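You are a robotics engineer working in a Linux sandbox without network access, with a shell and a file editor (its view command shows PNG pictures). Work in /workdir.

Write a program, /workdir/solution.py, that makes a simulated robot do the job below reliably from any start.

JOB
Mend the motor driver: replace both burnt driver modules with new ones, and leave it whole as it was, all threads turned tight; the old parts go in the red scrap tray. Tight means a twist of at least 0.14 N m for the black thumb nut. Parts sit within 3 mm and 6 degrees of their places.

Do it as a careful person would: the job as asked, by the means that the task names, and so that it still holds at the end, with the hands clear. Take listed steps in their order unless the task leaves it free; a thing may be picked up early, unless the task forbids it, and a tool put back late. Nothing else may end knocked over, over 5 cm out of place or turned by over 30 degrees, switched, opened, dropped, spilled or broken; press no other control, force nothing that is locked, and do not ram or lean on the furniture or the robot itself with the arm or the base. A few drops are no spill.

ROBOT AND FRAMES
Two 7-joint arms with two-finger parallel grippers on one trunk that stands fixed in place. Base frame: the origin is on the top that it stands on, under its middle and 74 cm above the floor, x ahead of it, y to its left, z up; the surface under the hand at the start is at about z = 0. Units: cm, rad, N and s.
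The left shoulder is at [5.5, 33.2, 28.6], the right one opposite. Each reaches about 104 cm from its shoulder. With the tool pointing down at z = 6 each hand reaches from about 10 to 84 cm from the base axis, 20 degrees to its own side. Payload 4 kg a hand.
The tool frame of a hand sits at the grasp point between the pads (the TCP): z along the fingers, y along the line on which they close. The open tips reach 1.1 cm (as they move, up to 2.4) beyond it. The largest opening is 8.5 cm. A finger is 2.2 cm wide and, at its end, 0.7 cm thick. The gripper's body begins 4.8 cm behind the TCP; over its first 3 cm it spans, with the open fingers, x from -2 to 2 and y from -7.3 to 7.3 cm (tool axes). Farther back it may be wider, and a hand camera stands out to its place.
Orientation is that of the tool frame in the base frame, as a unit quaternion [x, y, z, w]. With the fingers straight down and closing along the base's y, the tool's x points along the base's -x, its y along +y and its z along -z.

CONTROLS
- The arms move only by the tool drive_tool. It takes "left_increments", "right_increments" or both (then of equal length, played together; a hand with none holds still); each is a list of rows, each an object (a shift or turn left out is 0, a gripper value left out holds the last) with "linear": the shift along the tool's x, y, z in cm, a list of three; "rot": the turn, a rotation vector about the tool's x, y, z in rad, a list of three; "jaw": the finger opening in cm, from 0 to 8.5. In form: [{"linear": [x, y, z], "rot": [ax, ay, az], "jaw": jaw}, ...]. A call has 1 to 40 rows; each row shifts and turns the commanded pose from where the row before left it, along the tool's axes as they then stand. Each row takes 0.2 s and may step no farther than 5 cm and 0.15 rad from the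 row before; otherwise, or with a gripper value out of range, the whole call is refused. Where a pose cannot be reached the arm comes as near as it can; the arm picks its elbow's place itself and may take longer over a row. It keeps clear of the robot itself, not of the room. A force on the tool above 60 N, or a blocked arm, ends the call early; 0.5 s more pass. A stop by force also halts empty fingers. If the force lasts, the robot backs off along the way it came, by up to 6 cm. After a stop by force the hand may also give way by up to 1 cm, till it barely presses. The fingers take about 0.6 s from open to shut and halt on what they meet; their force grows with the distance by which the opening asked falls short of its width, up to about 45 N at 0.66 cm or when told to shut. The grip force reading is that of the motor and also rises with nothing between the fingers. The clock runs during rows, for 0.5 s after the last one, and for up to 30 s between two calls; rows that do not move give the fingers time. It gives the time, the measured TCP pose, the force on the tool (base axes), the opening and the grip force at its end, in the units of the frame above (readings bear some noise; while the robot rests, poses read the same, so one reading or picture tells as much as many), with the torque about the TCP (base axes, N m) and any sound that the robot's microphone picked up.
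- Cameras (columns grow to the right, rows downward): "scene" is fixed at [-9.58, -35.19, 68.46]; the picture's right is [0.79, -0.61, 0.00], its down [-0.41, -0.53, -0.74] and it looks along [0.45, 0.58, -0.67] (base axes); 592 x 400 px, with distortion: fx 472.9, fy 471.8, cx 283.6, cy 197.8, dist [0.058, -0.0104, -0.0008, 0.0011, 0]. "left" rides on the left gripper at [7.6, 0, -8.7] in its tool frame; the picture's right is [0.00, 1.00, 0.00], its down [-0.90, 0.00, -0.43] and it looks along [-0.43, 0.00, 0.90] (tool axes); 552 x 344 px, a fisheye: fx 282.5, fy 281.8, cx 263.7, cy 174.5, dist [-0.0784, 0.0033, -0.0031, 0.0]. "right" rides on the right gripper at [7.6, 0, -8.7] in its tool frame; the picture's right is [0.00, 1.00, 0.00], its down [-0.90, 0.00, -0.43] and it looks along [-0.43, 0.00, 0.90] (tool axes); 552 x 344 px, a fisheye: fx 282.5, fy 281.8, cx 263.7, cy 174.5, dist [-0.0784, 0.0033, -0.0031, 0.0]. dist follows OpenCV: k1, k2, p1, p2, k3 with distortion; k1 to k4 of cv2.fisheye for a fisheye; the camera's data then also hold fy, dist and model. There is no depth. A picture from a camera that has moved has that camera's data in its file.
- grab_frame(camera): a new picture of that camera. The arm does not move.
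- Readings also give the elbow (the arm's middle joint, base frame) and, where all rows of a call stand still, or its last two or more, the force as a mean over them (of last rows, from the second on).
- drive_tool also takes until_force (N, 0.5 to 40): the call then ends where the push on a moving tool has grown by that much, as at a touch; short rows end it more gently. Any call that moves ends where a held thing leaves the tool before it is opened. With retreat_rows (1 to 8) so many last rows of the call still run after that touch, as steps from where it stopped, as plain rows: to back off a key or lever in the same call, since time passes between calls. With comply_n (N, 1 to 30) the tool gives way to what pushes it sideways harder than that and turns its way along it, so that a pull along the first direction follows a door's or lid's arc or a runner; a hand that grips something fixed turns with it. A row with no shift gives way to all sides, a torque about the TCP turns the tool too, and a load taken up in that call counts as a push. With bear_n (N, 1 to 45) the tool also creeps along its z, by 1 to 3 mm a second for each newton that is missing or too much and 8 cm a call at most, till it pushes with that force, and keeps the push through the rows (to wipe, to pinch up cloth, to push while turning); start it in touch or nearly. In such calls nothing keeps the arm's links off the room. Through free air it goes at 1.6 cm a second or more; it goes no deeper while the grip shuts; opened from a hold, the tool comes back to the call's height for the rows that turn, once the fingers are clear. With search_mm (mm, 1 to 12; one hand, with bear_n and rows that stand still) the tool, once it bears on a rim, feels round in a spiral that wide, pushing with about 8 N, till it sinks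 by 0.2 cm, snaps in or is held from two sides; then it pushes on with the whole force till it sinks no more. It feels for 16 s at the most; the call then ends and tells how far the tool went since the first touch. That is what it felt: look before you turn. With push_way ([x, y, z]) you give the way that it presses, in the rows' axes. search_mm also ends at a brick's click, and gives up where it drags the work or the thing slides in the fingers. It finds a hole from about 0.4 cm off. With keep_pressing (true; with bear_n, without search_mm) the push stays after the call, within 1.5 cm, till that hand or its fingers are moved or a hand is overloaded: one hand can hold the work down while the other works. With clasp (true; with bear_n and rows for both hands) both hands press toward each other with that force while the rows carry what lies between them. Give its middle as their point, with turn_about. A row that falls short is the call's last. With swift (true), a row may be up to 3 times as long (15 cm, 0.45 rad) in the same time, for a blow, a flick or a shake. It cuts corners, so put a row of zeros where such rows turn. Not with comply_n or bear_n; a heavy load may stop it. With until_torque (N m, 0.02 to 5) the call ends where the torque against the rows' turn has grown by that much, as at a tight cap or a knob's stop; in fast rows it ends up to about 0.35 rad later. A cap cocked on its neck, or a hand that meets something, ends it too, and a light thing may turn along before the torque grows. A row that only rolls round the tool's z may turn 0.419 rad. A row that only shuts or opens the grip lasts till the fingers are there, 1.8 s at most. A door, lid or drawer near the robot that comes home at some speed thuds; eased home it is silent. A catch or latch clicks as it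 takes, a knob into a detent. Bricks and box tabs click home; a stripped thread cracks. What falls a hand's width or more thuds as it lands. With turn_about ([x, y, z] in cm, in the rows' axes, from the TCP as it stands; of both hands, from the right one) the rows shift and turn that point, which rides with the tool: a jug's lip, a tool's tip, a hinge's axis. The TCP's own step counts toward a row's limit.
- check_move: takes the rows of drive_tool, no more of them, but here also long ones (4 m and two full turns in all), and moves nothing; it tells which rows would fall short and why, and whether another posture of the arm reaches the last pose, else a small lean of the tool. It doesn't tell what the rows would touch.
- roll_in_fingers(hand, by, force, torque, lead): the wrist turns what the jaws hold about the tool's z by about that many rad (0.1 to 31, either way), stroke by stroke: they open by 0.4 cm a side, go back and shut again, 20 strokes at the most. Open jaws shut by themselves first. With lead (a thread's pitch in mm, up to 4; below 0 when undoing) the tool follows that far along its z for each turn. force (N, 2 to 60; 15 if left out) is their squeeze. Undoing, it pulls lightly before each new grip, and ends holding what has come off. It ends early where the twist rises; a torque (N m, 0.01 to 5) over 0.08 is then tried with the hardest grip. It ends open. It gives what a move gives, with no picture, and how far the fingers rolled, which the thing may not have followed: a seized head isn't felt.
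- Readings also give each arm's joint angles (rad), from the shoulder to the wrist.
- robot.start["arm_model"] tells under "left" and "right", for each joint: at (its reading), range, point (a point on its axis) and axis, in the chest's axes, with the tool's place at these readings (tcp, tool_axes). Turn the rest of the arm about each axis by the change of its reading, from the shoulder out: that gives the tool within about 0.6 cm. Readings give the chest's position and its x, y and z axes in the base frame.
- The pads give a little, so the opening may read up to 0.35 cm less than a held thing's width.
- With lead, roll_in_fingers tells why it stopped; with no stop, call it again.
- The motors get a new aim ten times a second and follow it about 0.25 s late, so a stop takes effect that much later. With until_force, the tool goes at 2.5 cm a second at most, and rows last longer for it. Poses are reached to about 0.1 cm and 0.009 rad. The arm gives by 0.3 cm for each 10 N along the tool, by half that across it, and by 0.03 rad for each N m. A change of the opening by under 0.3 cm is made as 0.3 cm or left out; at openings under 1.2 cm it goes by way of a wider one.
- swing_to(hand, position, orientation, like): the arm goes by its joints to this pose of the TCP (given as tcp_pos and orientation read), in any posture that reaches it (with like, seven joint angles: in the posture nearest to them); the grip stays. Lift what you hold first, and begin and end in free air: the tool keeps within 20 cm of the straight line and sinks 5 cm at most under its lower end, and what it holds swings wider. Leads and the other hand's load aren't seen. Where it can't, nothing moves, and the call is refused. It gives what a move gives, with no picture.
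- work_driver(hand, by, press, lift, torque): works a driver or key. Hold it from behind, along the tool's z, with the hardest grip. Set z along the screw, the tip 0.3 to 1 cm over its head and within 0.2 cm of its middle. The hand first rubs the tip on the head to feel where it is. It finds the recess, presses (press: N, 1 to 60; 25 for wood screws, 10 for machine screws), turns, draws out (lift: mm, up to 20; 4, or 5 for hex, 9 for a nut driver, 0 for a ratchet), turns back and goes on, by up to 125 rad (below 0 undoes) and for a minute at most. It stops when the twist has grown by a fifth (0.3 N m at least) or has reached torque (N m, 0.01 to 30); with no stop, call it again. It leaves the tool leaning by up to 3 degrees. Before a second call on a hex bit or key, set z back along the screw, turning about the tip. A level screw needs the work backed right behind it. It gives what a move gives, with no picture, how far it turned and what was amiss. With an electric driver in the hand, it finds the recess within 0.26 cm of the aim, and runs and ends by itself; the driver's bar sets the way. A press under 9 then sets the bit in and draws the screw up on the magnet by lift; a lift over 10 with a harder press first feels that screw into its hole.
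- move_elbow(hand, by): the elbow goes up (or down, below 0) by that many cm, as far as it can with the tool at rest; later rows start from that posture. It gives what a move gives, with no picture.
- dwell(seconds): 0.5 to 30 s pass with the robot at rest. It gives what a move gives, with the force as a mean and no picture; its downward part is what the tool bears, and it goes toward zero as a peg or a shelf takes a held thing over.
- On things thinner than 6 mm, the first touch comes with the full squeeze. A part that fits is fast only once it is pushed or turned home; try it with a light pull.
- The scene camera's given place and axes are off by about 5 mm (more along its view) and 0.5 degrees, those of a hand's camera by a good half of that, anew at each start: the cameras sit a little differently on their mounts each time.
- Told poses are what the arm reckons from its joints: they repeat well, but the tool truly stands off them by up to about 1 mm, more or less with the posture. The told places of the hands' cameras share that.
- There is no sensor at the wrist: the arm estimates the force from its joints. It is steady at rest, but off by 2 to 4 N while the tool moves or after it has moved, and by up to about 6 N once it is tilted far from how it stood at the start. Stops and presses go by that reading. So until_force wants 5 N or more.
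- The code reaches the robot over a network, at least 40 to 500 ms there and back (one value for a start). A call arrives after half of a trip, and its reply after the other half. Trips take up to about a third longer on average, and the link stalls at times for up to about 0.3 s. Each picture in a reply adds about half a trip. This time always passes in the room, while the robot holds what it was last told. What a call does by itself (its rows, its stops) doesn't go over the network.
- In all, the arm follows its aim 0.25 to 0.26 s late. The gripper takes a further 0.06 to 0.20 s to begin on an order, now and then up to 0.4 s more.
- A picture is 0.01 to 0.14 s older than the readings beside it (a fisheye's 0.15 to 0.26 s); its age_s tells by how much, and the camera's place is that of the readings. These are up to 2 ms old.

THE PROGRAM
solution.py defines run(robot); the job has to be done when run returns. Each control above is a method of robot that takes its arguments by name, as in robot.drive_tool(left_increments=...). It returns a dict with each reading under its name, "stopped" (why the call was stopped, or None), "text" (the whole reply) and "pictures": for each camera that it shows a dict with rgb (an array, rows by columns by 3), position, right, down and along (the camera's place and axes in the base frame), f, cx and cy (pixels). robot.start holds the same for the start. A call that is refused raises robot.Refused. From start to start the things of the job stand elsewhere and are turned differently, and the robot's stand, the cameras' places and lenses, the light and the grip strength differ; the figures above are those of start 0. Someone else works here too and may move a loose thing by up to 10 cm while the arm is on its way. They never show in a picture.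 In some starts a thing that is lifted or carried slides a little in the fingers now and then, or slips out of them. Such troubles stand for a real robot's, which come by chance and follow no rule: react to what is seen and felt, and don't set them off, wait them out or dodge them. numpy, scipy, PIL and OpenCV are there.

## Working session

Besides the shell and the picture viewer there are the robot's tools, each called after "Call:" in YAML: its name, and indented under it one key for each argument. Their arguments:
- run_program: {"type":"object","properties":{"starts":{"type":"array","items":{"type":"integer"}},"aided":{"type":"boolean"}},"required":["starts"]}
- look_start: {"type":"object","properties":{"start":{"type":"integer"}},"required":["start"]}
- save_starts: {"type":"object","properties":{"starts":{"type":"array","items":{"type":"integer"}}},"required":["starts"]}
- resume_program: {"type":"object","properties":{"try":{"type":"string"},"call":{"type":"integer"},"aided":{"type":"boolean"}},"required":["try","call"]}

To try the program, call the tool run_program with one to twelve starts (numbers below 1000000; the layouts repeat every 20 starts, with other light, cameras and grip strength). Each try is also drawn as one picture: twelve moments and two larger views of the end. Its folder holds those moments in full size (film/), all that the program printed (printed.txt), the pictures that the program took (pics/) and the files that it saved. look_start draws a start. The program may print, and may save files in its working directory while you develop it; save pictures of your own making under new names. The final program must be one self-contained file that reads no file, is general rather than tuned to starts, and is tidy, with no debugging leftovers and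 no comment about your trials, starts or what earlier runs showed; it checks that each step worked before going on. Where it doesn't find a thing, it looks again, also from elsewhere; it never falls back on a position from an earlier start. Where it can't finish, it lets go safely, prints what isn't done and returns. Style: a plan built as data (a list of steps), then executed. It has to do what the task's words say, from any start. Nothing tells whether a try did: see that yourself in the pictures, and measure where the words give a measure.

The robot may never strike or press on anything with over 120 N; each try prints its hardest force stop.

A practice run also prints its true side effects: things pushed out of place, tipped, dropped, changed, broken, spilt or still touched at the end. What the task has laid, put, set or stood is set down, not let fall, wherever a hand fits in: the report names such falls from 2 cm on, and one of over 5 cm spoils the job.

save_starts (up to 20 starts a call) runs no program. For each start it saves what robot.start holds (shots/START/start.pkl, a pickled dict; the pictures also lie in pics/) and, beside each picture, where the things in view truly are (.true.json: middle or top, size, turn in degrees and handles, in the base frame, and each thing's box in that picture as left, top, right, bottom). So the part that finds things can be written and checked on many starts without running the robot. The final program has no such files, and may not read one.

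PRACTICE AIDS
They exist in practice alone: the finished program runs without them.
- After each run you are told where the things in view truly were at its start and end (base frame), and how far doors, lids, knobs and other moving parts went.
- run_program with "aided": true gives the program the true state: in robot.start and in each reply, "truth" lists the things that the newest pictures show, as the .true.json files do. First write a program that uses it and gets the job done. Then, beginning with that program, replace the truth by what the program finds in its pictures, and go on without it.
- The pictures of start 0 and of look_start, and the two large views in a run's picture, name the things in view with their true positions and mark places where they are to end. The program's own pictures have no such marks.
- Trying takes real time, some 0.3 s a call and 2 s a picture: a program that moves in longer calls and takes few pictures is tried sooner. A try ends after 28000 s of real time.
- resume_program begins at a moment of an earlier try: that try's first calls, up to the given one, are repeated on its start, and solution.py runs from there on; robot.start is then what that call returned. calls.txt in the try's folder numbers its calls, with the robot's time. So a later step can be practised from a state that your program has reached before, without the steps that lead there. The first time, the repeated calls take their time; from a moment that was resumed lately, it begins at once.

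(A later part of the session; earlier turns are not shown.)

Call:
run_program:
  starts: [0,3,4,5,6,7,8,10,13,17,18,19]
  aided: true

```text
start 0: the program ran to its end; ended at 1547 s after 593 calls; force stops 0; side effects: none; picture: runs/029_start0/film.png
truly, at the start (base frame, cm): heat sink middle [33.5, 17.0, 4.5], turned -90.0 degrees; fan block middle [33.5, 17.0, 6.0], turned -90.0 degrees; yellow fan guard middle [33.5, 17.0, 7.1], turned -90.0 degrees; red driver module middle [28.7, -0.7, 1.8], turned 178.0 degrees; red driver module middle [25.3, -12.8, 0.8], turned 86.0 degrees; black thumb nut middle [33.5, 24.8, 8.2], turned -90.0 degrees; black thumb nut middle [33.5, 9.2, 8.2], turned -90.0 degrees; red scrap tray top [37.0, -1.5, 1.4], turned -90.0 degrees; red scrap tray middle [37.0, -1.5, 2.1], turned -90.0 degrees; driver leaflet middle [59.4, 12.9, 13.3], turned -90.0 degrees; repair fixture board middle [33.5, 19.0, 1.0], turned -90.0 degrees; driver chassis middle [33.5, 17.0, 4.6], turned -90.0 degrees; yellow cloth middle [32.7, -25.8, 2.3], its own corners [[42.0, -24.8, 0.1], [38.1, -31.1, 0.1], [27.2, -29.9, 0.1], [29.7, -16.2, 1.0]], 22% lying open
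truly, at the end (base frame, cm): heat sink middle [33.6, 17.0, 4.5], turned -91.0 degrees; fan block middle [33.6, 16.9, 6.0], turned -90.0 degrees; yellow fan guard middle [33.6, 16.9, 7.1], turned -90.0 degrees; black thumb nut middle [33.6, 24.8, 8.2], turned -13.0 degrees; black thumb nut middle [33.5, 9.2, 8.2], turned 5.0 degrees; burnt driver module middle [36.9, -3.6, 2.2], turned 90.0 degrees; burnt driver module middle [36.8, 0.7, 2.2], turned 90.0 degrees; red scrap tray top [37.0, -1.5, 1.4], turned -90.0 degrees; driver chassis middle [33.6, 17.0, 4.6], turned -90.0 degrees; repair fixture board middle [33.5, 19.0, 1.0], turned -90.0 degrees; servo box middle [23.5, -51.0, 1.7], turned -87.0 degrees; screen box middle [29.5, -68.0, 1.5], turned -87.0 degrees; brown carton left top flap middle [19.5, -67.0, 0.8], turned to 0.0 degrees (shut 90.0, open 0.0); logger box middle [7.5, -51.0, 2.0], turned -87.0 degrees; yellow cloth middle [32.7, -25.8, 2.3], its own corners [[42.0, -24.8, 0.1], [38.1, -31.1, 0.1], [27.2, -29.9, 0.1], [29.7, -16.2, 1.0]], 22% lying open; brown carton front top flap middle [19.9, -70.5, 0.2], turned to 0.0 degrees (shut 90.0, open 0.0)
truly, parts that move: brown carton left top flap turns from 90 (shut) to 0 (open) degrees: 0 at the start, 0 to 0 on the way, 0 at the end; brown carton front top flap turns from 90 (shut) to 0 (open) degrees: 0 at the start, 0 to 0 on the way, 0 at the end; brown carton left wall turns from 90 (shut) to 0 (open) degrees: 2 at the start, 2 to 2 on the way, 2 at the end
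Trouble with "screw on the left nut": the nut is no longer where it was
ALL DONE

start 3: the program ran to its end; ended at 1245 s after 490 calls; force stops 0; side effects: none; picture: runs/029_start3/film.png
truly, at the start (base frame, cm): heat sink middle [28.5, 17.0, 4.5], turned -90.0 degrees; fan block middle [28.5, 17.0, 6.0], turned -90.0 degrees; yellow fan guard middle [28.5, 17.0, 7.1], turned -90.0 degrees; red driver module middle [19.2, 3.2, 1.8], turned -79.0 degrees; red driver module middle [19.0, -12.3, 0.8], turned -140.0 degrees; black thumb nut middle [28.5, 24.8, 8.2], turned -90.0 degrees; black thumb nut middle [28.5, 9.2, 8.2], turned -90.0 degrees; red scrap tray top [30.6, 1.8, 1.4], turned 180.0 degrees; red scrap tray middle [30.6, 1.8, 2.1], turned 180.0 degrees; driver leaflet middle [54.5, 18.5, 13.3], turned -86.0 degrees; yellow cloth middle [27.7, -25.8, 2.3], its own corners [[37.0, -24.8, 0.1], [33.1, -31.1, 0.1], [22.2, -29.9, 0.1], [24.7, -16.2, 1.0]], 22% lying open; driver chassis middle [28.5, 17.0, 4.6], turned -90.0 degrees; repair fixture board middle [28.5, 19.0, 1.0], turned -90.0 degrees
truly, at the end (base frame, cm): heat sink middle [28.5, 17.0, 4.5], turned -91.0 degrees; fan block middle [28.6, 17.0, 6.0], turned -91.0 degrees; yellow fan guard middle [28.6, 17.0, 7.1], turned -91.0 degrees; black thumb nut middle [28.6, 24.8, 8.2], turned -14.0 degrees; black thumb nut middle [28.4, 9.2, 8.2], turned 32.0 degrees; burnt driver module middle [32.5, 1.9, 2.2], turned 179.0 degrees; burnt driver module middle [28.8, 1.8, 2.2], turned 0.0 degrees; red scrap tray top [30.6, 1.8, 1.4], turned 180.0 degrees; driver chassis middle [28.5, 17.0, 4.6], turned -91.0 degrees; repair fixture board middle [28.5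, 19.0, 1.0], turned -90.0 degrees; servo box middle [18.5, -51.0, 1.7], turned -87.0 degrees; screen box middle [24.5, -68.0, 1.5], turned -87.0 degrees; carton leaflet middle [49.4, -65.0, 13.3], turned -90.0 degrees; red scrap tray middle [30.6, 1.8, 2.1], turned 180.0 degrees; driver leaflet middle [54.5, 18.5, 13.3], turned -86.0 degrees; brown carton left top flap middle [14.5, -67.0, 0.8], turned to 0.0 degrees (shut 90.0, open 0.0)
truly, parts that move: brown carton left top flap turns from 90 (shut) to 0 (open) degrees: 0 at the start, 0 to 0 on the way, 0 at the end
ALL DONE

start 4: the program ran to its end; ended at 1120 s after 432 calls; force stops 0; side effects: none; picture: runs/029_start4/film.png
truly, at the start (base frame, cm): heat sink middle [33.5, 12.0, 4.5], turned -90.0 degrees; fan block middle [33.5, 12.0, 6.0], turned -90.0 degrees; yellow fan guard middle [33.5, 12.0, 7.1], turned -90.0 degrees; red driver module middle [20.0, -2.7, 0.8], turned 160.0 degrees; red driver module middle [16.9, -10.6, 0.8], turned -71.0 degrees; black thumb nut middle [33.5, 19.8, 8.2], turned -90.0 degrees; black thumb nut middle [33.5, 4.2, 8.2], turned -90.0 degrees; red scrap tray top [37.0, -6.5, 1.4], turned -90.0 degrees; red scrap tray middle [37.0, -6.5, 2.1], turned -90.0 degrees; driver chassis middle [33.5, 12.0, 4.6], turned -90.0 degrees; repair fixture board middle [33.5, 14.0, 1.0], turned -90.0 degrees; yellow cloth middle [32.7, -30.8, 2.3], its own corners [[42.0, -29.8, 0.1], [38.1, -36.1, 0.1], [27.2, -34.9, 0.1], [29.7, -21.2, 1.0]], 22% lying open; driver leaflet middle [58.2, 7.7, 13.3], turned -90.0 degrees
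truly, at the end (base frame, cm): heat sink middle [33.5, 12.1, 4.5], turned -90.0 degrees; fan block middle [33.5, 12.1, 6.0], turned -90.0 degrees; yellow fan guard middle [33.5, 12.1, 7.1], turned -90.0 degrees; red driver module middle [20.0, -2.7, 0.8], turned 160.0 degrees; red driver module middle [16.9, -10.6, 0.8], turned -71.0 degrees; black thumb nut middle [33.5, 19.9, 8.2], turned -89.0 degrees; black thumb nut middle [24.2, 5.0, 1.7], turned -101.0 degrees; red scrap tray top [37.0, -6.5, 1.4], turned -90.0 degrees; driver chassis middle [33.5, 12.1, 4.6], turned -90.0 degrees; repair fixture board middle [33.5, 14.0, 1.0], turned -90.0 degrees; servo box middle [23.5, -56.0, 1.7], turned -87.0 degrees; red scrap tray middle [37.0, -6.5, 2.1], turned -90.0 degrees; yellow cloth middle [32.7, -30.8, 2.3], its own corners [[42.0, -29.8, 0.1], [38.1, -36.1, 0.1], [27.2, -34.9, 0.1], [29.7, -21.2, 1.0]], 22% lying open; logger box middle [7.5, -56.0, 2.0], turned -87.0 degrees; screen box middle [29.5, -73.0, 1.5], turned -87.0 degrees; brown carton left top flap middle [19.5, -72.0, 0.8], turned to 0.0 degrees (shut 90.0, open 0.0)
truly, parts that move: brown carton left top flap turns from 90 (shut) to 0 (open) degrees: 0 at the start, 0 to 0 on the way, 0 at the end
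Trouble with "take off the right nut": it slipped out of the fingers
Trouble with "take off the right nut": the nut could not be stood upright
Trouble with "take off the right nut": it slipped out of the fingers
Trouble with "take off the right nut": the nut could not be stood upright
FAILED 3 take off the right nut

start 5: the program ran to its end; ended at 1300 s after 499 calls; force stops 0; side effects: none; picture: runs/029_start5/film.png
truly, at the start (base frame, cm): heat sink middle [28.5, 17.0, 4.5], turned -90.0 degrees; fan block middle [28.5, 17.0, 6.0], turned -90.0 degrees; yellow fan guard middle [28.5, 17.0, 7.1], turned -90.0 degrees; red driver module middle [14.5, 4.1, 0.8], turned -29.0 degrees; red driver module middle [19.8, -11.1, 0.8], turned 148.0 degrees; black thumb nut middle [28.5, 24.8, 8.2], turned -90.0 degrees; black thumb nut middle [28.5, 9.2, 8.2], turned -90.0 degrees; red scrap tray top [30.4, -1.2, 1.4], turned 12.0 degrees; driver leaflet middle [55.1, 25.1, 13.3], turned -86.0 degrees; red scrap tray middle [30.4, -1.2, 2.1], turned 12.0 degrees; driver chassis middle [28.5, 17.0, 4.6], turned -90.0 degrees; repair fixture board middle [28.5, 19.0, 1.0], turned -90.0 degrees; yellow cloth middle [27.7, -25.8, 2.3], its own corners [[37.0, -24.8, 0.1], [33.1, -31.1, 0.1], [22.2, -29.9, 0.1], [24.7, -16.2, 1.0]], 22% lying open
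truly, at the end (base frame, cm): heat sink middle [28.5, 17.0, 4.5], turned -90.0 degrees; fan block middle [28.4, 16.9, 6.0], turned -90.0 degrees; yellow fan guard middle [28.4, 16.9, 7.1], turned -90.0 degrees; black thumb nut middle [28.5, 24.8, 8.2], turned -19.0 degrees; black thumb nut middle [28.4, 9.2, 8.2], turned 42.0 degrees; burnt driver module middle [32.3, -0.8, 2.2], turned -169.0 degrees; burnt driver module middle [28.9, -1.4, 2.2], turned 12.0 degrees; red scrap tray top [30.4, -1.2, 1.4], turned 12.0 degrees; driver chassis middle [28.5, 17.0, 4.6], turned -90.0 degrees; repair fixture board middle [28.5, 19.0, 1.0], turned -90.0 degrees; servo box middle [18.5, -51.0, 1.7], turned -87.0 degrees; screen box middle [24.5, -68.0, 1.5], turned -87.0 degrees; carton leaflet middle [49.4, -65.0, 13.3], turned -90.0 degrees; brown carton left top flap middle [14.5, -67.0, 0.8], turned to 0.0 degrees (shut 90.0, open 0.0); red scrap tray middle [30.4, -1.2, 2.1], turned 12.0 degrees; driver leaflet middle [55.1, 25.1, 13.3], turned -86.0 degrees
truly, parts that move: brown carton left top flap turns from 90 (shut) to 0 (open) degrees: 0 at the start, 0 to 0 on the way, 0 at the end
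ALL DONE

start 6: the program ran to its end; ended at 1160 s after 495 calls; force stops 0; side effects: none; picture: runs/029_start6/film.png
truly, at the start (base frame, cm): heat sink middle [33.5, 12.0, 4.5], turned -90.0 degrees; fan block middle [33.5, 12.0, 6.0], turned -90.0 degrees; yellow fan guard middle [33.5, 12.0, 7.1], turned -90.0 degrees; red driver module middle [24.3, -0.9, 1.8], turned 47.0 degrees; red driver module middle [29.9, -16.9, 0.8], turned -51.0 degrees; black thumb nut middle [33.5, 19.8, 8.2], turned -90.0 degrees; black thumb nut middle [33.5, 4.2, 8.2], turned -90.0 degrees; red scrap tray top [37.0, -6.5, 1.4], turned -90.0 degrees; red scrap tray middle [37.0, -6.5, 2.1], turned -90.0 degrees; driver leaflet middle [59.0, 17.3, 13.3], turned -89.0 degrees; repair fixture board middle [33.5, 14.0, 1.0], turned -90.0 degrees; driver chassis middle [33.5, 12.0, 4.6], turned -90.0 degrees; yellow cloth middle [32.7, -30.8, 2.3], its own corners [[42.0, -29.8, 0.1], [38.1, -36.1, 0.1], [27.2, -34.9, 0.1], [29.7, -21.2, 1.0]], 22% lying open
truly, at the end (base frame, cm): heat sink middle [33.6, 12.0, 4.5], turned -90.0 degrees; fan block middle [33.6, 12.0, 6.0], turned -90.0 degrees; yellow fan guard middle [33.6, 12.0, 7.1], turned -90.0 degrees; black thumb nut middle [33.6, 19.8, 8.2], turned 29.0 degrees; black thumb nut middle [33.5, 4.2, 8.2], turned 84.0 degrees; burnt driver module middle [37.0, -8.6, 2.2], turned 90.0 degrees; burnt driver module middle [37.4, -4.1, 2.2], turned 90.0 degrees; red scrap tray top [37.0, -6.5, 1.4], turned -90.0 degrees; driver chassis middle [33.6, 12.0, 4.6], turned -90.0 degrees; repair fixture board middle [33.5, 14.0, 1.0], turned -90.0 degrees; servo box middle [23.5, -56.0, 1.7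], turned -87.0 degrees; yellow cloth middle [32.7, -30.8, 2.3], its own corners [[42.0, -29.8, 0.1], [38.1, -36.1, 0.1], [27.2, -34.9, 0.1], [29.7, -21.2, 1.0]], 22% lying open; driver leaflet middle [59.0, 17.3, 13.3], turned -89.0 degrees; logger box middle [7.5, -56.0, 2.0], turned -87.0 degrees; screen box middle [29.5, -73.0, 1.5], turned -87.0 degrees; red scrap tray middle [37.0, -6.5, 2.1], turned -90.0 degrees
truly, parts that move: brown carton left top flap turns from 90 (shut) to 0 (open) degrees: 0 at the start, 0 to 0 on the way, 0 at the end
ALL DONE

start 7: the program ran to its end; ended at 1319 s after 542 calls; force stops 0; side effects: none; picture: runs/029_start7/film.png
truly, at the start (base frame, cm): heat sink middle [33.5, 12.0, 4.5], turned -90.0 degrees; fan block middle [33.5, 12.0, 6.0], turned -90.0 degrees; yellow fan guard middle [33.5, 12.0, 7.1], turned -90.0 degrees; red driver module middle [22.7, -4.9, 1.8], turned 99.0 degrees; red driver module middle [22.2, -17.5, 0.8], turned -17.0 degrees; black thumb nut middle [33.5, 19.8, 8.2], turned -90.0 degrees; black thumb nut middle [33.5, 4.2, 8.2], turned -90.0 degrees; red scrap tray top [35.6, -6.8, 1.4], turned -17.0 degrees; driver leaflet middle [58.1, 8.4, 13.3], turned -88.0 degrees; red scrap tray middle [35.6, -6.8, 2.1], turned -17.0 degrees; repair fixture board middle [33.5, 14.0, 1.0], turned -90.0 degrees; driver chassis middle [33.5, 12.0, 4.6], turned -90.0 degrees; yellow cloth middle [32.7, -30.8, 2.3], its own corners [[42.0, -29.8, 0.1], [38.1, -36.1, 0.1], [27.2, -34.9, 0.1], [29.7, -21.2, 1.0]], 22% lying open
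truly, at the end (base frame, cm): heat sink middle [33.6, 11.9, 4.5], turned -91.0 degrees; fan block middle [33.6, 11.9, 6.0], turned -91.0 degrees; yellow fan guard middle [33.6, 11.9, 7.1], turned -91.0 degrees; black thumb nut middle [33.6, 19.8, 8.2], turned 25.0 degrees; black thumb nut middle [33.4, 4.2, 8.2], turned 66.0 degrees; burnt driver module middle [37.5, -7.4, 2.2], turned 162.0 degrees; burnt driver module middle [33.6, -6.1, 2.2], turned -16.0 degrees; red scrap tray top [35.6, -6.8, 1.4], turned -17.0 degrees; driver chassis middle [33.5, 12.0, 4.6], turned -91.0 degrees; repair fixture board middle [33.5, 14.0, 1.0], turned -90.0 degrees; servo box middle [23.5, -56.0, 1.7], turned -87.0 degrees; yellow cloth middle [32.7, -30.8, 2.3], its own corners [[42.0, -29.8, 0.1], [38.1, -36.1, 0.1], [27.2, -34.9, 0.1], [29.7, -21.2, 1.0]], 22% lying open; logger box middle [7.5, -56.0, 2.0], turned -87.0 degrees; screen box middle [29.5, -73.0, 1.5], turned -87.0 degrees; driver leaflet middle [58.1, 8.4, 13.3], turned -88.0 degrees; red scrap tray middle [35.6, -6.8, 2.1], turned -17.0 degrees
truly, parts that move: brown carton left top flap turns from 90 (shut) to 0 (open) degrees: 0 at the start, 0 to 0 on the way, 0 at the end
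Trouble with "put on the fan guard": it slipped out of the fingers
Trouble with "screw on the left nut": the grip missed
ALL DONE

start 8: the program ran to its end; ended at 1213 s after 530 calls; force stops 0; side effects: none; picture: runs/029_start8/film.png
truly, at the start (base frame, cm): heat sink middle [33.5, 12.0, 4.5], turned -90.0 degrees; fan block middle [33.5, 12.0, 6.0], turned -90.0 degrees; yellow fan guard middle [33.5, 12.0, 7.1], turned -90.0 degrees; red driver module middle [22.7, -1.5, 1.8], turned 103.0 degrees; red driver module middle [19.2, -15.2, 0.8], turned -148.0 degrees; black thumb nut middle [33.5, 19.8, 8.2], turned -90.0 degrees; black thumb nut middle [33.5, 4.2, 8.2], turned -90.0 degrees; red scrap tray top [34.8, -7.1, 1.4], turned -174.0 degrees; red scrap tray middle [34.8, -7.1, 2.1], turned -174.0 degrees; driver chassis middle [33.5, 12.0, 4.6], turned -90.0 degrees; repair fixture board middle [33.5, 14.0, 1.0], turned -90.0 degrees; driver leaflet middle [60.7, 10.4, 13.3], turned -96.0 degrees; yellow cloth middle [32.7, -30.8, 2.3], its own corners [[42.0, -29.8, 0.1], [38.1, -36.1, 0.1], [27.2, -34.9, 0.1], [29.7, -21.2, 1.0]], 22% lying open
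truly, at the end (base frame, cm): heat sink middle [33.5, 12.1, 4.5], turned -90.0 degrees; fan block middle [33.4, 12.1, 6.0], turned -90.0 degrees; yellow fan guard middle [33.5, 12.1, 7.1], turned -91.0 degrees; black thumb nut middle [33.6, 19.9, 8.2], turned 86.0 degrees; black thumb nut middle [33.5, 4.3, 8.2], turned 70.0 degrees; burnt driver module middle [36.9, -6.9, 2.2], turned -174.0 degrees; burnt driver module middle [33.0, -7.2, 2.2], turned 5.0 degrees; red scrap tray top [34.8, -7.1, 1.4], turned -174.0 degrees; driver chassis middle [33.5, 12.1, 4.6], turned -90.0 degrees; repair fixture board middle [33.5, 14.0, 1.0], turned -90.0 degrees; servo box middle [23.5, -56.0, 1.7], turned -87.0 degrees; yellow cloth middle [32.7, -30.8, 2.3], its own corners [[42.0, -29.8, 0.1], [38.1, -36.1, 0.1], [27.2, -34.9, 0.1], [29.7, -21.2, 1.0]], 22% lying open; logger box middle [7.5, -56.0, 2.0], turned -87.0 degrees; screen box middle [29.5, -73.0, 1.5], turned -87.0 degrees; red scrap tray middle [34.8, -7.1, 2.1], turned -174.0 degrees; brown carton left top flap middle [19.5, -72.0, 0.8], turned to 0.0 degrees (shut 90.0, open 0.0)
truly, parts that move: brown carton left top flap turns from 90 (shut) to 0 (open) degrees: 0 at the start, 0 to 0 on the way, 0 at the end
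Trouble with "take off the fan block": it slipped out of the fingers
Trouble with "fit the first new module": the new module is no longer where it was
ALL DONE

start 10: the program ran to its end; ended at 1182 s after 479 calls; force stops 0; side effects: none; picture: runs/029_start10/film.png
truly, at the start (base frame, cm): heat sink middle [33.5, 12.0, 4.5], turned -90.0 degrees; fan block middle [33.5, 12.0, 6.0], turned -90.0 degrees; yellow fan guard middle [33.5, 12.0, 7.1], turned -90.0 degrees; red driver module middle [17.2, 2.3, 0.8], turned 49.0 degrees; red driver module middle [22.0, -16.4, 0.8], turned 111.0 degrees; black thumb nut middle [33.5, 19.8, 8.2], turned -90.0 degrees; black thumb nut middle [33.5, 4.2, 8.2], turned -90.0 degrees; red scrap tray top [34.7, -5.9, 1.4], turned -109.0 degrees; red scrap tray middle [34.7, -5.9, 2.1], turned -109.0 degrees; driver leaflet middle [59.6, 7.5, 13.3], turned -95.0 degrees; repair fixture board middle [33.5, 14.0, 1.0], turned -90.0 degrees; driver chassis middle [33.5, 12.0, 4.6], turned -90.0 degrees; yellow cloth middle [32.7, -30.8, 2.3], its own corners [[42.0, -29.8, 0.1], [38.1, -36.1, 0.1], [27.2, -34.9, 0.1], [29.7, -21.2, 1.0]], 22% lying open
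truly, at the end (base frame, cm): heat sink middle [33.6, 12.0, 4.5], turned -91.0 degrees; fan block middle [33.5, 12.1, 6.0], turned -91.0 degrees; yellow fan guard middle [33.6, 12.0, 7.1], turned -91.0 degrees; black thumb nut middle [33.6, 19.8, 8.2], turned 46.0 degrees; black thumb nut middle [33.4, 4.2, 8.2], turned 113.0 degrees; burnt driver module middle [35.2, -4.1, 2.2], turned 71.0 degrees; burnt driver module middle [33.8, -7.5, 2.2], turned 72.0 degrees; red scrap tray top [34.7, -5.9, 1.4], turned -109.0 degrees; driver chassis middle [33.5, 12.0, 4.6], turned -91.0 degrees; repair fixture board middle [33.5, 14.0, 1.0], turned -90.0 degrees; servo box middle [23.5, -56.0, 1.7], turned -87.0 degrees; yellow cloth middle [32.7, -30.8, 2.3], its own corners [[42.0, -29.8, 0.1], [38.1, -36.1, 0.1], [27.2, -34.9, 0.1], [29.7, -21.2, 1.0]], 22% lying open; logger box middle [7.5, -56.0, 2.0], turned -87.0 degrees; screen box middle [29.5, -73.0, 1.5], turned -87.0 degrees; red scrap tray middle [34.7, -5.9, 2.1], turned -109.0 degrees; brown carton left top flap middle [19.5, -72.0, 0.8], turned to 0.0 degrees (shut 90.0, open 0.0)
truly, parts that move: brown carton left top flap turns from 90 (shut) to 0 (open) degrees: 0 at the start, 0 to 0 on the way, 0 at the end
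ALL DONE

start 13: the program ran to its end; ended at 1238 s after 519 calls; force stops 0; side effects: none; picture: runs/029_start13/film.png
truly, at the start (base frame, cm): heat sink middle [33.5, 12.0, 4.5], turned -90.0 degrees; fan block middle [33.5, 12.0, 6.0], turned -90.0 degrees; yellow fan guard middle [33.5, 12.0, 7.1], turned -90.0 degrees; red driver module middle [29.5, -4.0, 1.8], turned -105.0 degrees; red driver module middle [25.6, -15.2, 0.8], turned -168.0 degrees; black thumb nut middle [33.5, 19.8, 8.2], turned -90.0 degrees; black thumb nut middle [33.5, 4.2, 8.2], turned -90.0 degrees; red scrap tray top [37.0, -6.5, 1.4], turned -90.0 degrees; driver leaflet middle [60.5, 17.9, 13.3], turned -85.0 degrees; red scrap tray middle [37.0, -6.5, 2.1], turned -90.0 degrees; repair fixture board middle [33.5, 14.0, 1.0], turned -90.0 degrees; driver chassis middle [33.5, 12.0, 4.6], turned -90.0 degrees; yellow cloth middle [32.7, -30.8, 2.3], its own corners [[42.0, -29.8, 0.1], [38.1, -36.1, 0.1], [27.2, -34.9, 0.1], [29.7, -21.2, 1.0]], 22% lying open
truly, at the end (base frame, cm): heat sink middle [33.6, 12.0, 4.5], turned -90.0 degrees; fan block middle [33.6, 12.0, 6.0], turned -90.0 degrees; yellow fan guard middle [33.6, 11.9, 7.1], turned -90.0 degrees; black thumb nut middle [33.6, 19.8, 8.2], turned 27.0 degrees; black thumb nut middle [33.5, 4.2, 8.2], turned 35.0 degrees; burnt driver module middle [36.9, -8.5, 2.2], turned 90.0 degrees; burnt driver module middle [37.2, -4.8, 2.2], turned 90.0 degrees; red scrap tray top [37.0, -6.5, 1.4], turned -90.0 degrees; driver chassis middle [33.6, 12.0, 4.6], turned -90.0 degrees; repair fixture board middle [33.5, 14.0, 1.0], turned -90.0 degrees; servo box middle [23.5, -56.0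, 1.7], turned -87.0 degrees; yellow cloth middle [32.7, -30.8, 2.3], its own corners [[42.0, -29.8, 0.1], [38.1, -36.1, 0.1], [27.2, -34.9, 0.1], [29.7, -21.2, 1.0]], 22% lying open; logger box middle [7.5, -56.0, 2.0], turned -87.0 degrees; screen box middle [29.5, -73.0, 1.5], turned -87.0 degrees; driver leaflet middle [60.5, 17.9, 13.3], turned -85.0 degrees; red scrap tray middle [37.0, -6.5, 2.1], turned -90.0 degrees
truly, parts that move: brown carton left top flap turns from 90 (shut) to 0 (open) degrees: 0 at the start, 0 to 0 on the way, 0 at the end
ALL DONE

start 17: the program ran to its end; ended at 1366 s after 528 calls; force stops 0; side effects: none; picture: runs/029_start17/film.png
truly, at the start (base frame, cm): heat sink middle [33.5, 17.0, 4.5], turned -90.0 degrees; fan block middle [33.5, 17.0, 6.0], turned -90.0 degrees; yellow fan guard middle [33.5, 17.0, 7.1], turned -90.0 degrees; red driver module middle [20.2, 7.5, 0.8], turned 90.0 degrees; red driver module middle [20.4, -2.9, 0.8], turned -101.0 degrees; black thumb nut middle [33.5, 24.8, 8.2], turned -90.0 degrees; black thumb nut middle [33.5, 9.2, 8.2], turned -90.0 degrees; red scrap tray top [37.0, -1.5, 1.4], turned -90.0 degrees; red scrap tray middle [37.0, -1.5, 2.1], turned -90.0 degrees; driver chassis middle [33.5, 17.0, 4.6], turned -90.0 degrees; repair fixture board middle [33.5, 19.0, 1.0], turned -90.0 degrees; yellow cloth middle [32.7, -25.8, 2.3], its own corners [[42.0, -24.8, 0.1], [38.1, -31.1, 0.1], [27.2, -29.9, 0.1], [29.7, -16.2, 1.0]], 22% lying open; driver leaflet middle [61.9, 20.5, 13.3], turned -93.0 degrees
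truly, at the end (base frame, cm): heat sink middle [33.6, 17.0, 4.5], turned -91.0 degrees; fan block middle [33.5, 17.1, 6.0], turned -91.0 degrees; yellow fan guard middle [33.5, 17.0, 7.1], turned -91.0 degrees; black thumb nut middle [33.6, 24.8, 8.2], turned 4.0 degrees; black thumb nut middle [33.4, 9.2, 8.2], turned 17.0 degrees; burnt driver module middle [37.1, -3.5, 2.2], turned 90.0 degrees; burnt driver module middle [37.0, 0.3, 2.2], turned 90.0 degrees; red scrap tray top [37.1, -1.4, 1.4], turned -90.0 degrees; driver chassis middle [33.5, 17.0, 4.6], turned -91.0 degrees; repair fixture board middle [33.5, 19.0, 1.0], turned -90.0 degrees; servo box middle [23.5, -51.0, 1.7], turned -87.0 degrees; screen box middle [29.5, -68.0, 1.5], turned -87.0 degrees; brown carton left top flap middle [19.5, -67.0, 0.8], turned to 0.0 degrees (shut 90.0, open 0.0); logger box middle [7.5, -51.0, 2.0], turned -87.0 degrees; yellow cloth middle [32.7, -25.8, 2.3], its own corners [[42.0, -24.8, 0.1], [38.1, -31.1, 0.1], [27.2, -29.9, 0.1], [29.7, -16.2, 1.0]], 22% lying open; brown carton front top flap middle [19.9, -70.5, 0.2], turned to 0.0 degrees (shut 90.0, open 0.0)
truly, parts that move: brown carton left top flap turns from 90 (shut) to 0 (open) degrees: 0 at the start, 0 to 0 on the way, 0 at the end; brown carton front top flap turns from 90 (shut) to 0 (open) degrees: 0 at the start, 0 to 0 on the way, 0 at the end; brown carton left wall turns from 90 (shut) to 0 (open) degrees: 2 at the start, 2 to 2 on the way, 2 at the end
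ALL DONE

start 18: the program ran to its end; ended at 1245 s after 493 calls; force stops 0; side effects: none; picture: runs/029_start18/film.png
truly, at the start (base frame, cm): heat sink middle [33.5, 12.0, 4.5], turned -90.0 degrees; fan block middle [33.5, 12.0, 6.0], turned -90.0 degrees; yellow fan guard middle [33.5, 12.0, 7.1], turned -90.0 degrees; red driver module middle [21.9, -6.0, 1.8], turned 175.0 degrees; red driver module middle [20.0, -16.7, 0.8], turned 46.0 degrees; black thumb nut middle [33.5, 19.8, 8.2], turned -90.0 degrees; black thumb nut middle [33.5, 4.2, 8.2], turned -90.0 degrees; red scrap tray top [39.1, -2.8, 1.4], turned -180.0 degrees; driver leaflet middle [60.2, 17.4, 13.3], turned -89.0 degrees; driver chassis middle [33.5, 12.0, 4.6], turned -90.0 degrees; red scrap tray middle [39.1, -2.8, 2.1], turned -180.0 degrees; repair fixture board middle [33.5, 14.0, 1.0], turned -90.0 degrees; yellow cloth middle [32.7, -30.8, 2.3], its own corners [[42.0, -29.8, 0.1], [38.1, -36.1, 0.1], [27.2, -34.9, 0.1], [29.7, -21.2, 1.0]], 22% lying open
truly, at the end (base frame, cm): heat sink middle [33.4, 11.9, 4.5], turned -91.0 degrees; fan block middle [33.4, 12.0, 6.0], turned -91.0 degrees; yellow fan guard middle [33.5, 11.9, 7.1], turned -91.0 degrees; black thumb nut middle [33.6, 19.8, 8.2], turned 26.0 degrees; black thumb nut middle [33.4, 4.2, 8.2], turned 24.0 degrees; burnt driver module middle [41.0, -2.7, 2.2], turned 179.0 degrees; burnt driver module middle [37.1, -2.6, 2.2], turned 0.0 degrees; red scrap tray top [39.1, -2.8, 1.4], turned -180.0 degrees; driver chassis middle [33.5, 12.0, 4.6], turned -91.0 degrees; repair fixture board middle [33.5, 14.0, 1.0], turned -90.0 degrees; servo box middle [23.5, -56.0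, 1.7], turned -87.0 degrees; yellow cloth middle [32.7, -30.8, 2.3], its own corners [[42.0, -29.8, 0.1], [38.1, -36.1, 0.1], [27.2, -34.9, 0.1], [29.7, -21.2, 1.0]], 22% lying open; red scrap tray middle [39.1, -2.8, 2.1], turned -180.0 degrees; logger box middle [7.5, -56.0, 2.0], turned -87.0 degrees; screen box middle [29.5, -73.0, 1.5], turned -87.0 degrees; driver leaflet middle [60.2, 17.4, 13.3], turned -89.0 degrees
truly, parts that move: brown carton left top flap turns from 90 (shut) to 0 (open) degrees: 0 at the start, 0 to 0 on the way, 0 at the end
ALL DONE

start 19: the program ran to its end; ended at 1235 s after 505 calls; force stops 0; side effects: none; picture: runs/029_start19/film.png
truly, at the start (base frame, cm): heat sink middle [33.5, 12.0, 4.5], turned -90.0 degrees; fan block middle [33.5, 12.0, 6.0], turned -90.0 degrees; yellow fan guard middle [33.5, 12.0, 7.1], turned -90.0 degrees; red driver module middle [25.2, -0.9, 1.8], turned 135.0 degrees; red driver module middle [26.7, -11.4, 1.8], turned 165.0 degrees; black thumb nut middle [33.5, 19.8, 8.2], turned -90.0 degrees; black thumb nut middle [33.5, 4.2, 8.2], turned -90.0 degrees; red scrap tray top [35.6, -8.9, 1.4], turned -5.0 degrees; red scrap tray middle [35.6, -8.9, 2.1], turned -5.0 degrees; driver leaflet middle [60.9, 7.4, 13.3], turned -94.0 degrees; repair fixture board middle [33.5, 14.0, 1.0], turned -90.0 degrees; driver chassis middle [33.5, 12.0, 4.6], turned -90.0 degrees; yellow cloth middle [32.7, -30.8, 2.3], its own corners [[42.0, -29.8, 0.1], [38.1, -36.1, 0.1], [27.2, -34.9, 0.1], [29.7, -21.2, 1.0]], 22% lying open
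truly, at the end (base frame, cm): heat sink middle [33.5, 12.1, 4.5], turned -90.0 degrees; fan block middle [33.5, 12.1, 6.0], turned -90.0 degrees; yellow fan guard middle [33.5, 12.1, 7.1], turned -90.0 degrees; black thumb nut middle [33.5, 19.9, 8.2], turned 73.0 degrees; black thumb nut middle [33.4, 4.3, 8.2], turned 80.0 degrees; burnt driver module middle [37.7, -9.0, 2.2], turned 174.0 degrees; burnt driver module middle [33.4, -8.7, 2.2], turned -6.0 degrees; red scrap tray top [35.6, -8.9, 1.4], turned -5.0 degrees; driver chassis middle [33.5, 12.1, 4.6], turned -90.0 degrees; repair fixture board middle [33.5, 14.0, 1.0], turned -90.0 degrees; servo box middle [23.5, -56.0, 1.7], turned -87.0 degrees; yellow cloth middle [32.7, -30.8, 2.3], its own corners [[42.0, -29.8, 0.1], [38.1, -36.1, 0.1], [27.2, -34.9, 0.1], [29.7, -21.2, 1.0]], 22% lying open; logger box middle [7.5, -56.0, 2.0], turned -87.0 degrees; screen box middle [29.5, -73.0, 1.5], turned -87.0 degrees; brown carton left top flap middle [19.5, -72.0, 0.8], turned to 0.0 degrees (shut 90.0, open 0.0); red scrap tray middle [35.6, -8.9, 2.1], turned -5.0 degrees
truly, parts that move: brown carton left top flap turns from 90 (shut) to 0 (open) degrees: 0 at the start, 0 to 0 on the way, 0 at the end
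ALL DONE
```

```bash
cd /workdir; sed -E 's/F \[[^]]*\]//' runs/029_start4/log.txt | cut -c1-220 | sed -n '/== 3/,$p' | head -150
```

```text
== 3 take off the right nut (after call 19)
   20 l swing   -> [33.56, 4.21, 12.99]  w 8.53 q7 0.96 el [16. 17. 66.] t 64.6   
   21 picture left
guard [33.547 12.044  7.5  ] 0.07217185254636647 0.9033613445378151
   22 l drive 1 rows {'jaw': 3.0}  -> [33.55, 4.2, 12.98]  w 2.95 q7 0.97 el [16. 17. 66.] t 67.0   
   23 l drive 1 rows   -> [33.56, 4.29, 12.37]  w 2.95 q7 0.98 el [16. 17. 66.] t 67.9   
   24 l drive 5 rows  {'until_force': 12} -> [33.55, 4.3, 10.13]  w 2.95 q7 0.99 el [17. 16. 65.] t 69.6   
   25 l drive 1 rows {'jaw': 0.95}  -> [33.52, 4.3, 10.13]  w 1.88 q7 0.99 el [17. 16. 65.] t 70.8   
   26 l drive 1 rows {'jaw': 2.7}  -> [33.53, 4.3, 10.12]  w 2.67 q7 0.99 el [17. 16. 65.] t 71.9   
   27 l drive 1 rows   -> [33.63, 4.24, 10.18]  w 2.67 q7 0.83 el [14. 12. 64.] t 72.8   
   28 l drive 26 rows   -> [33.6, 4.23, 10.2]  w 2.67 q7 0.35 el [21. 19. 66.] t 81.9   
   29 l drive 26 rows   -> [33.61, 4.24, 10.2]  w 2.67 q7 0.34 el [21. 19. 66.] t 90.2   
   30 l drive 26 rows   -> [33.52, 4.23, 10.32]  w 2.67 q7 0.35 el [21. 20. 66.] t 99.0   
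   31 l drive 26 rows   -> [33.59, 4.31, 10.37]  w 2.67 q7 0.34 el [21. 20. 66.] t 107.6   
   32 l drive 26 rows   -> [33.51, 4.22, 10.37]  w 2.67 q7 0.34 el [21. 20. 66.] t 116.4   
   33 l drive 26 rows   -> [33.55, 4.24, 10.43]  w 2.67 q7 0.34 el [21. 20. 66.] t 125.0   
   34 l drive 26 rows   -> [33.59, 4.2, 10.45]  w 2.67 q7 0.33 el [21. 20. 66.] t 133.8   
   35 l drive 26 rows   -> [33.55, 4.26, 10.48]  w 2.67 q7 0.34 el [21. 20. 66.] t 142.1   
   36 l roll_  {'by': -15, 'force': 30, 'lead': -1.0} -> [33.62, 4.24, 11.08]  w 2.04 q7 -3.00 el [ 7.  4. 60.] t 168.8  -7.33 it has come off its thread and is still held
   37 l drive 1 rows {'jaw': 0.8999999999999999}  -> [33.62, 4.24, 11.08]  w 2.04 q7 -3.00 el [ 7.  4. 60.] t 169.7   
   38 l drive 1 rows   -> [33.58, 4.25, 13.08]  w 2.04 q7 -2.99 el [ 6.  4. 59.] t 170.6   
   39 picture left
   40 l swing   -> [37.1, 15.66, 13.01]  w 2.04 q7 -1.38 el [14. 13. 65.] t 176.7   
   41 l swing   -> [38.64, 19.74, 12.93]  w 0.97 q7 -0.75 el [16. 15. 65.] t 179.8   stopped (left hand): the held thing left the tool; the commanded pose is now the measured one
Trouble with "take off the right nut": it slipped out of the fingers
   42 l drive 1 rows   -> [38.67, 19.72, 12.92]  w 0.97 q7 -0.75 el [16. 15. 65.] t 180.7   
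   43 l drive 1 rows   -> [38.67, 19.73, 13.03]  w 0.97 q7 -0.75 el [16. 15. 65.] t 181.6   
   44 r drive 1 rows   -> [30.01, -50.01, 18.96]  w 8.53 q7 0.02 el [  5. -45.  69.] t 182.5   
   45 r swing   -> [30.01, -50.01, 18.96]  w 8.53 q7 0.02 el [  5. -45.  69.] t 183.4   
   46 l drive 1 rows {'jaw': 8.5}  -> [38.66, 19.74, 13.02]  w 8.53 q7 -0.75 el [16. 15. 65.] t 184.8   
   47 l swing   -> [38.63, 19.73, 11.59]  w 8.53 q7 0.09 el [18. 18. 66.] t 188.2   
   48 picture left
   49 l swing   -> [41.58, 13.39, 11.59]  w 8.53 q7 1.07 el [19. 16. 65.] t 192.4   
   50 picture left
nut [41.914 18.775  1.369] [41.931 18.735  1.116] 31.367545872621463 0.0 0.4157038749673171 0.3300133529280434
  grip [0.   0.   2.35] 0.29674475209050294
  option 1.9 0.0 (0, np.float64(0.0)) [0.   0.   2.35] 0.2705648063537995
  option 1.9 0.0 (0, np.float64(0.0)) [0.   0.   2.35] 0.22423024481571258
  option 1.9 0.0 (0, np.float64(0.0)) [0.   0.   2.35] 0.2959938032272834
  option 1.9 0.0 (0, np.float64(0.0)) [0.   0.   2.35] 0.15096926383841555
  option 1.9 0.0 (0, np.float64(0.0)) [0.   0.   2.35] 0.29674475209050294
  option 1.9 0.0 (0, np.float64(0.0)) [0.   0.   2.35] 0.14567742707237238
  option 1.9 0.0 (0, np.float64(0.0)) [0.   0.   2.35] 0.2728220758437566
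  option 1.9 0.0 (0, np.float64(0.0)) [0.   0.   2.35] 0.22045771023867225
   51 l swing   -> [41.92, 18.79, 11.62]  w 8.53 q7 -0.47 el [20. 18. 65.] t 200.9   
   52 l drive 1 rows {'jaw': 2.7}  -> [41.89, 18.78, 11.58]  w 2.67 q7 -0.47 el [20. 17. 65.] t 202.2   
   53 l drive 2 rows   -> [41.92, 18.79, 7.96]  w 2.67 q7 -0.40 el [23. 16. 64.] t 203.2   
   54 picture left
again [42.234 18.899  1.116] 16.12332982215797 0.48523445937511983
   55 l drive 1 rows {'jaw': 2.7}  -> [41.9, 18.77, 7.97]  w 2.67 q7 -0.40 el [22. 16. 64.] t 204.8   
   56 l drive 2 rows   -> [42.23, 18.86, 5.63]  w 2.67 q7 -0.15 el [25. 17. 63.] t 206.0   
   57 l drive 5 rows  {'until_force': 12} -> [42.2, 18.96, 3.42]  w 2.67 q7 -0.12 el [27. 17. 62.] t 207.7   
   58 l drive 1 rows {'jaw': 0.8999999999999999}  -> [42.25, 18.9, 3.46]  w 2.04 q7 -0.12 el [26. 17. 62.] t 208.8   
   59 l drive 4 rows   -> [42.18, 18.9, 13.01]  w 2.04 q7 -0.27 el [20. 19. 66.] t 210.3   
   60 l swing   -> [33.17, 11.97, 13.01]  w 2.04 q7 0.39 el [13. 18. 67.] t 213.1   
   61 l swing   -> [24.2, 5.02, 12.99]  w 2.04 q7 1.04 el [ 6. 16. 67.] t 215.8   
   62 l drive 3 rows   -> [24.26, 5.07, 5.34]  w 2.04 q7 1.26 el [10. 10. 64.] t 217.1   
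   63 l drive 18 rows  {'until_force': 7} -> [24.19, 5.02, 3.46]  w 2.04 q7 1.30 el [11.  9. 63.] t 220.4   stopped in row 13 (left hand): the force on the tool changed by as much as was asked; the commanded pose now lie
   64 l drive 1 rows {'jaw': 3.0999999999999996}  -> [24.19, 5.01, 3.46]  w 3.12 q7 1.30 el [11.  9. 63.] t 221.5   
   65 l drive 2 rows   -> [24.23, 5.01, 7.02]  w 3.12 q7 1.20 el [ 9. 12. 65.] t 222.7   
   66 l drive 2 rows   -> [24.23, 5.04, 11.69]  w 3.12 q7 1.08 el [ 7. 15. 67.] t 223.8   
   67 l drive 1 rows {'jaw': 8.5}  -> [24.24, 5.04, 11.64]  w 8.53 q7 1.08 el [ 7. 15. 67.] t 225.1   
   68 l swing   -> [24.29, 5.02, 11.63]  w 8.53 q7 -0.46 el [ 6. 15. 67.] t 230.4   
   69 picture left
   70 l swing   -> [27.2, 11.38, 11.59]  w 8.53 q7 -1.35 el [ 8. 16. 67.] t 234.4   
   71 picture left
nut [24.262  5.504  1.361] [24.331  5.526  1.059] 45.33574551586024 0.0 0.3588137376737234 0.4400304090144554
nut [27.721  5.241  9.099] [27.531  5.172  8.556] 17.95880804236758 0.0 7.855771530870455 1.1923225971912328
nut [24.302  5.49   1.6  ] [24.336  5.527  1.057] 59.62575110279527 0.0 0.3565641807709067 0.4396654572256165
   72 l swing   -> [27.17, 5.02, 11.59]  w 8.53 q7 -0.44 el [ 9. 15. 66.] t 244.6   
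   73 l swing   -> [27.24, -1.33, 11.57]  w 8.53 q7 0.54 el [ 9. 12. 65.] t 248.3   
   74 picture left
nut [24.267  5.492  1.452] [24.281  5.492  1.077] 37.305526554344006 0.0 0.3766893557658957 0.4288044702076565
nut [24.34   5.374  1.6  ] [24.284  5.494  1.069] 1.5947984030860096 0.0 0.3686177719176408 0.4279717065482905
nut [24.302  5.49   1.6  ] [24.291  5.489  1.088] 51.583934249128504 0.0 0.3884187581496751 0.42835854291731906
nut [24.297  5.53   1.378] [24.294  5.518  1.015] 26.401743873951315 0.0 0.31542536856835934 0.2792356702230927
  grip [0.   0.   2.45] 0.20534722162796962
  option 1.9 0.0 (0, np.float64(0.0)) [0.   0.   2.45] 0.19314385255588024
  option 1.9 0.0 (0, np.float64(0.0)) [0.   0.   2.45] 0.09392180792328893
  option 1.9 0.0 (0, np.float64(0.0)) [0.   0.   2.45] 0.20534722162796962
  option 1.9 0.0 (0, np.float64(0.0)) [0.   0.   2.45] -inf
  option 1.9 0.0 (0, np.float64(0.0)) [0.   0.   2.45] 0.19287479547425385
  option 1.9 0.0 (0, np.float64(0.0)) [0.   0.   2.45] 0.09470121035423318
  option 1.9 0.0 (0, np.float64(0.0)) [0.   0.   2.45] 0.15573224960116067
  option 1.9 0.0 (0, np.float64(0.0)) [0.   0.   2.45] 0.15626110804064225
   75 l swing   -> [24.23, 5.58, 11.64]  w 8.53 q7 -0.10 el [ 6. 15. 66.] t 260.4   
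   76 l drive 1 rows {'jaw': 2.7}  -> [24.3, 5.52, 11.62]  w 2.72 q7 -0.10 el [ 6. 14. 66.] t 262.0   
   77 l drive 2 rows   -> [24.29, 5.58, 7.94]  w 2.72 q7 0.01 el [ 8. 12. 65.] t 263.2   
   78 picture left
again [24.228  5.485  1.015] 54.72414613512349 0.5623856769741553
   79 l drive 1 rows {'jaw': 2.7}  -> [24.31, 5.56, 7.96]  w 2.72 q7 0.01 el [ 8. 12. 65.] t 264.7   
   80 l drive 4 rows   -> [24.2, 5.51, 5.62]  w 2.72 q7 -0.30 el [ 7.  8. 63.] t 266.2   
   81 l drive 5 rows  {'until_force': 12} -> [24.24, 5.52, 3.41]  w 2.72 q7 -0.23 el [ 8.  7. 61.] t 267.9   
   82 l drive 1 rows {'jaw': 0.8999999999999999}  -> [24.24, 5.51, 3.45]  w 1.96 q7 -0.23 el [ 8.  7. 62.] t 269.2   
   83 l drive 2 rows   -> [24.22, 5.5, 9.02]  w 1.96 q7 -0.42 el [ 5. 11. 64.] t 270.2   
   84 l swing   -> [24.3, 5.0, 9.03]  w 1.96 q7 1.15 el [ 8. 13. 66.] t 275.6   
   85 l drive 2 rows   -> [24.22, 5.07, 5.46]  w 1.96 q7 1.23 el [10. 10. 64.] t 276.8   
   86 l drive 18 rows  {'until_force': 7} -> [24.22, 4.98, 3.44]  w 1.96 q7 1.28 el [12.  9. 63.] t 280.1   stopped in row 13 (left hand): the force on the tool changed by as much as was asked; the commanded pose now lie
   87 l drive 1 rows {'jaw': 3.0999999999999996}  -> [24.22, 4.98, 3.44]  w 3.12 q7 1.28 el [12.  9. 63.] t 281.2   
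   88 l drive 2 rows   -> [24.25, 5.04, 6.96]  w 3.16 q7 1.18 el [ 9. 12. 65.] t 282.3   
   89 l drive 2 rows   -> [24.29, 5.06, 11.63]  w 3.16 q7 1.07 el [ 7. 15. 67.] t 283.4   
   90 l drive 1 rows {'jaw': 8.5}  -> [24.29, 5.04, 11.6]  w 8.53 q7 1.07 el [ 7. 15. 67.] t 284.9   
   91 l swing   -> [24.31, 4.99, 11.59]  w 8.53 q7 -0.46 el [ 6. 15. 66.] t 290.2   
   92 picture left
   93 l swing   -> [27.22, 11.35, 11.61]  w 8.53 q7 -1.36 el [ 8. 16. 67.] t 294.2   
   94 picture left
nut [24.346  5.124  1.462] [24.371  5.128  1.116] 14.916220108849316 0.0 0.4164164051339201 0.4214658527587557
nut [27.685  5.003  8.901] [27.484  4.905  8.335] 9.937033929291543 0.0 7.635452529567734 1.2073792529228278
nut [24.437  5.123  1.6  ] [24.376  5.131  1.127] 1.3892929897735344 0.0 0.426827936782343 0.4210648918083469
   95 l swing   -> [27.15, 4.99, 11.58]  w 8.53 q7 -0.43 el [ 9. 14. 66.] t 303.7   
   96 l swing   -> [27.18, -1.35, 11.57]  w 8.53 q7 0.55 el [ 9. 12. 65.] t 307.3   
   97 picture left
nut [24.28   5.134  1.288] [24.318  5.11   0.963] 29.606461978673433 0.0 0.2626412121583175 0.4295743105614509
nut [24.35   4.924  1.6  ] [24.31   5.114  0.944] 3.822521413415894 0.0 0.24431982692827148 0.4021073574906506
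nut [24.437  5.123  1.6  ] [24.316  5.106  0.963] -1.8570061543796839 0.0 0.2634094852587501 0.40228724865718957
nut [24.288  5.067  1.397] [24.308  5.059  1.015] 2.4712489237096733 0.0 0.3146578878322923 0.25061440129810836
  grip [0.   0.   2.45] 0.20235832006468257
  option 1.9 0.0 (0, np.float64(0.0)) [0.   0.   2.45] 0.17729622116385413
  option 1.9 0.0 (0, np.float64(0.0)) [0.   0.   2.45] 0.12872784931440828
  option 1.9 0.0 (0, np.float64(0.0)) [0.   0.   2.45] 0.20216636881492403
  option 1.9 0.0 (0, np.float64(0.0)) [0.   0.   2.45] 0.05490928768580369
  option 1.9 0.0 (0, np.float64(0.0)) [0.   0.   2.45] 0.20235832006468257
  option 1.9 0.0 (0, np.float64(0.0)) [0.   0.   2.45] 0.0535241597193587
  option 1.9 0.0 (0, np.float64(0.0)) [0.   0.   2.45] 0.177877281962128
  option 1.9 0.0 (0, np.float64(0.0)) [0.   0.   2.45] 0.12774714393248682
   98 l swing   -> [24.33, 5.04, 11.63]  w 8.53 q7 -0.51 el [ 6. 15. 67.] t 320.4   
   99 l drive 1 rows {'jaw': 2.7}  -> [24.33, 5.04, 11.61]  w 2.67 q7 -0.51 el [ 6. 15. 66.] t 321.7   
   100 l drive 2 rows   -> [24.31, 5.11, 7.89]  w 2.67 q7 -0.41 el [ 8. 12. 65.] t 322.8   
   101 picture left
again [24.366  5.12   1.015] -5.9600399260332875 0.6123412136880558
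   102 l drive 1 rows {'jaw': 2.7}  -> [24.29, 5.11, 7.94]  w 2.67 q7 -0.41 el [ 8. 12. 65.] t 324.3   
   103 l drive 2 rows   -> [24.33, 5.13, 5.64]  w 2.67 q7 -0.24 el [10. 11. 64.] t 325.6   
   104 l drive 5 rows  {'until_force': 12} -> [24.38, 5.11, 3.48]  w 2.67 q7 -0.19 el [12.  9. 63.] t 327.2   
   105 l drive 1 rows {'jaw': 0.8999999999999999}  -> [24.36, 5.12, 3.46]  w 2.0 q7 -0.19 el [12.  9. 63.] t 328.5   
   106 l drive 2 rows   -> [24.37, 5.2, 8.98]  w 2.0 q7 -0.34 el [ 8. 13. 66.] t 329.6   
   107 l swing   -> [24.28, 5.02, 8.95]  w 2.0 q7 1.13 el [ 8. 13. 66.] t 334.7   
   108 l drive 2 rows   -> [24.21, 4.99, 5.44]  w 2.0 q7 1.23 el [10. 10. 64.] t 335.9   
   109 l drive 18 rows  {'until_force': 7} -> [24.24, 4.99, 3.44]  w 2.0 q7 1.28 el [11.  9. 63.] t 339.2   stopped in row 13 (left hand): the force on the tool changed by as much as was asked; the commanded pose now lie
   110 l drive 1 rows {'jaw': 3.0999999999999996}  -> [24.25, 4.98, 3.44]  w 3.08 q7 1.28 el [11.  9. 63.] t 340.3   
   111 l drive 2 rows   -> [24.27, 5.01, 7.01]  w 3.08 q7 1.18 el [ 9. 12. 65.] t 341.4   
   112 l drive 2 rows   -> [24.21, 5.05, 11.62]  w 3.08 q7 1.06 el [ 7. 15. 67.] t 342.4   
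   113 l drive 1 rows {'jaw': 8.5}  -> [24.23, 5.09, 11.61]  w 8.53 q7 1.06 el [ 7. 15. 67.] t 343.9   
   114 l swing   -> [24.24, 5.02, 11.6]  w 8.53 q7 -0.46 el [ 6. 15. 66.] t 349.2   
   115 picture left
   116 l swing   -> [27.19, 11.32, 11.61]  w 8.53 q7 -1.36 el [ 8. 16. 67.] t 353.2   
   117 picture left
nut [24.368  5.191  1.3  ] [24.42   5.207  1.069] 54.28187301952841 0.0 0.36851000409397194 0.4059772624473882
nut [27.715  5.063  8.921] [27.513  4.972  8.354] -29.75667898146782 0.0 7.65367098598326 1.2155483486098895
nut [24.498  5.186  1.6  ] [24.422  5.212  1.066] -7.450534696738154 0.0 0.3662057331943609 0.40876359285066244
   118 l swing   -> [27.16, 4.99, 11.65]  w 8.53 q7 -0.42 el [ 8. 14. 66.] t 363.1   
```

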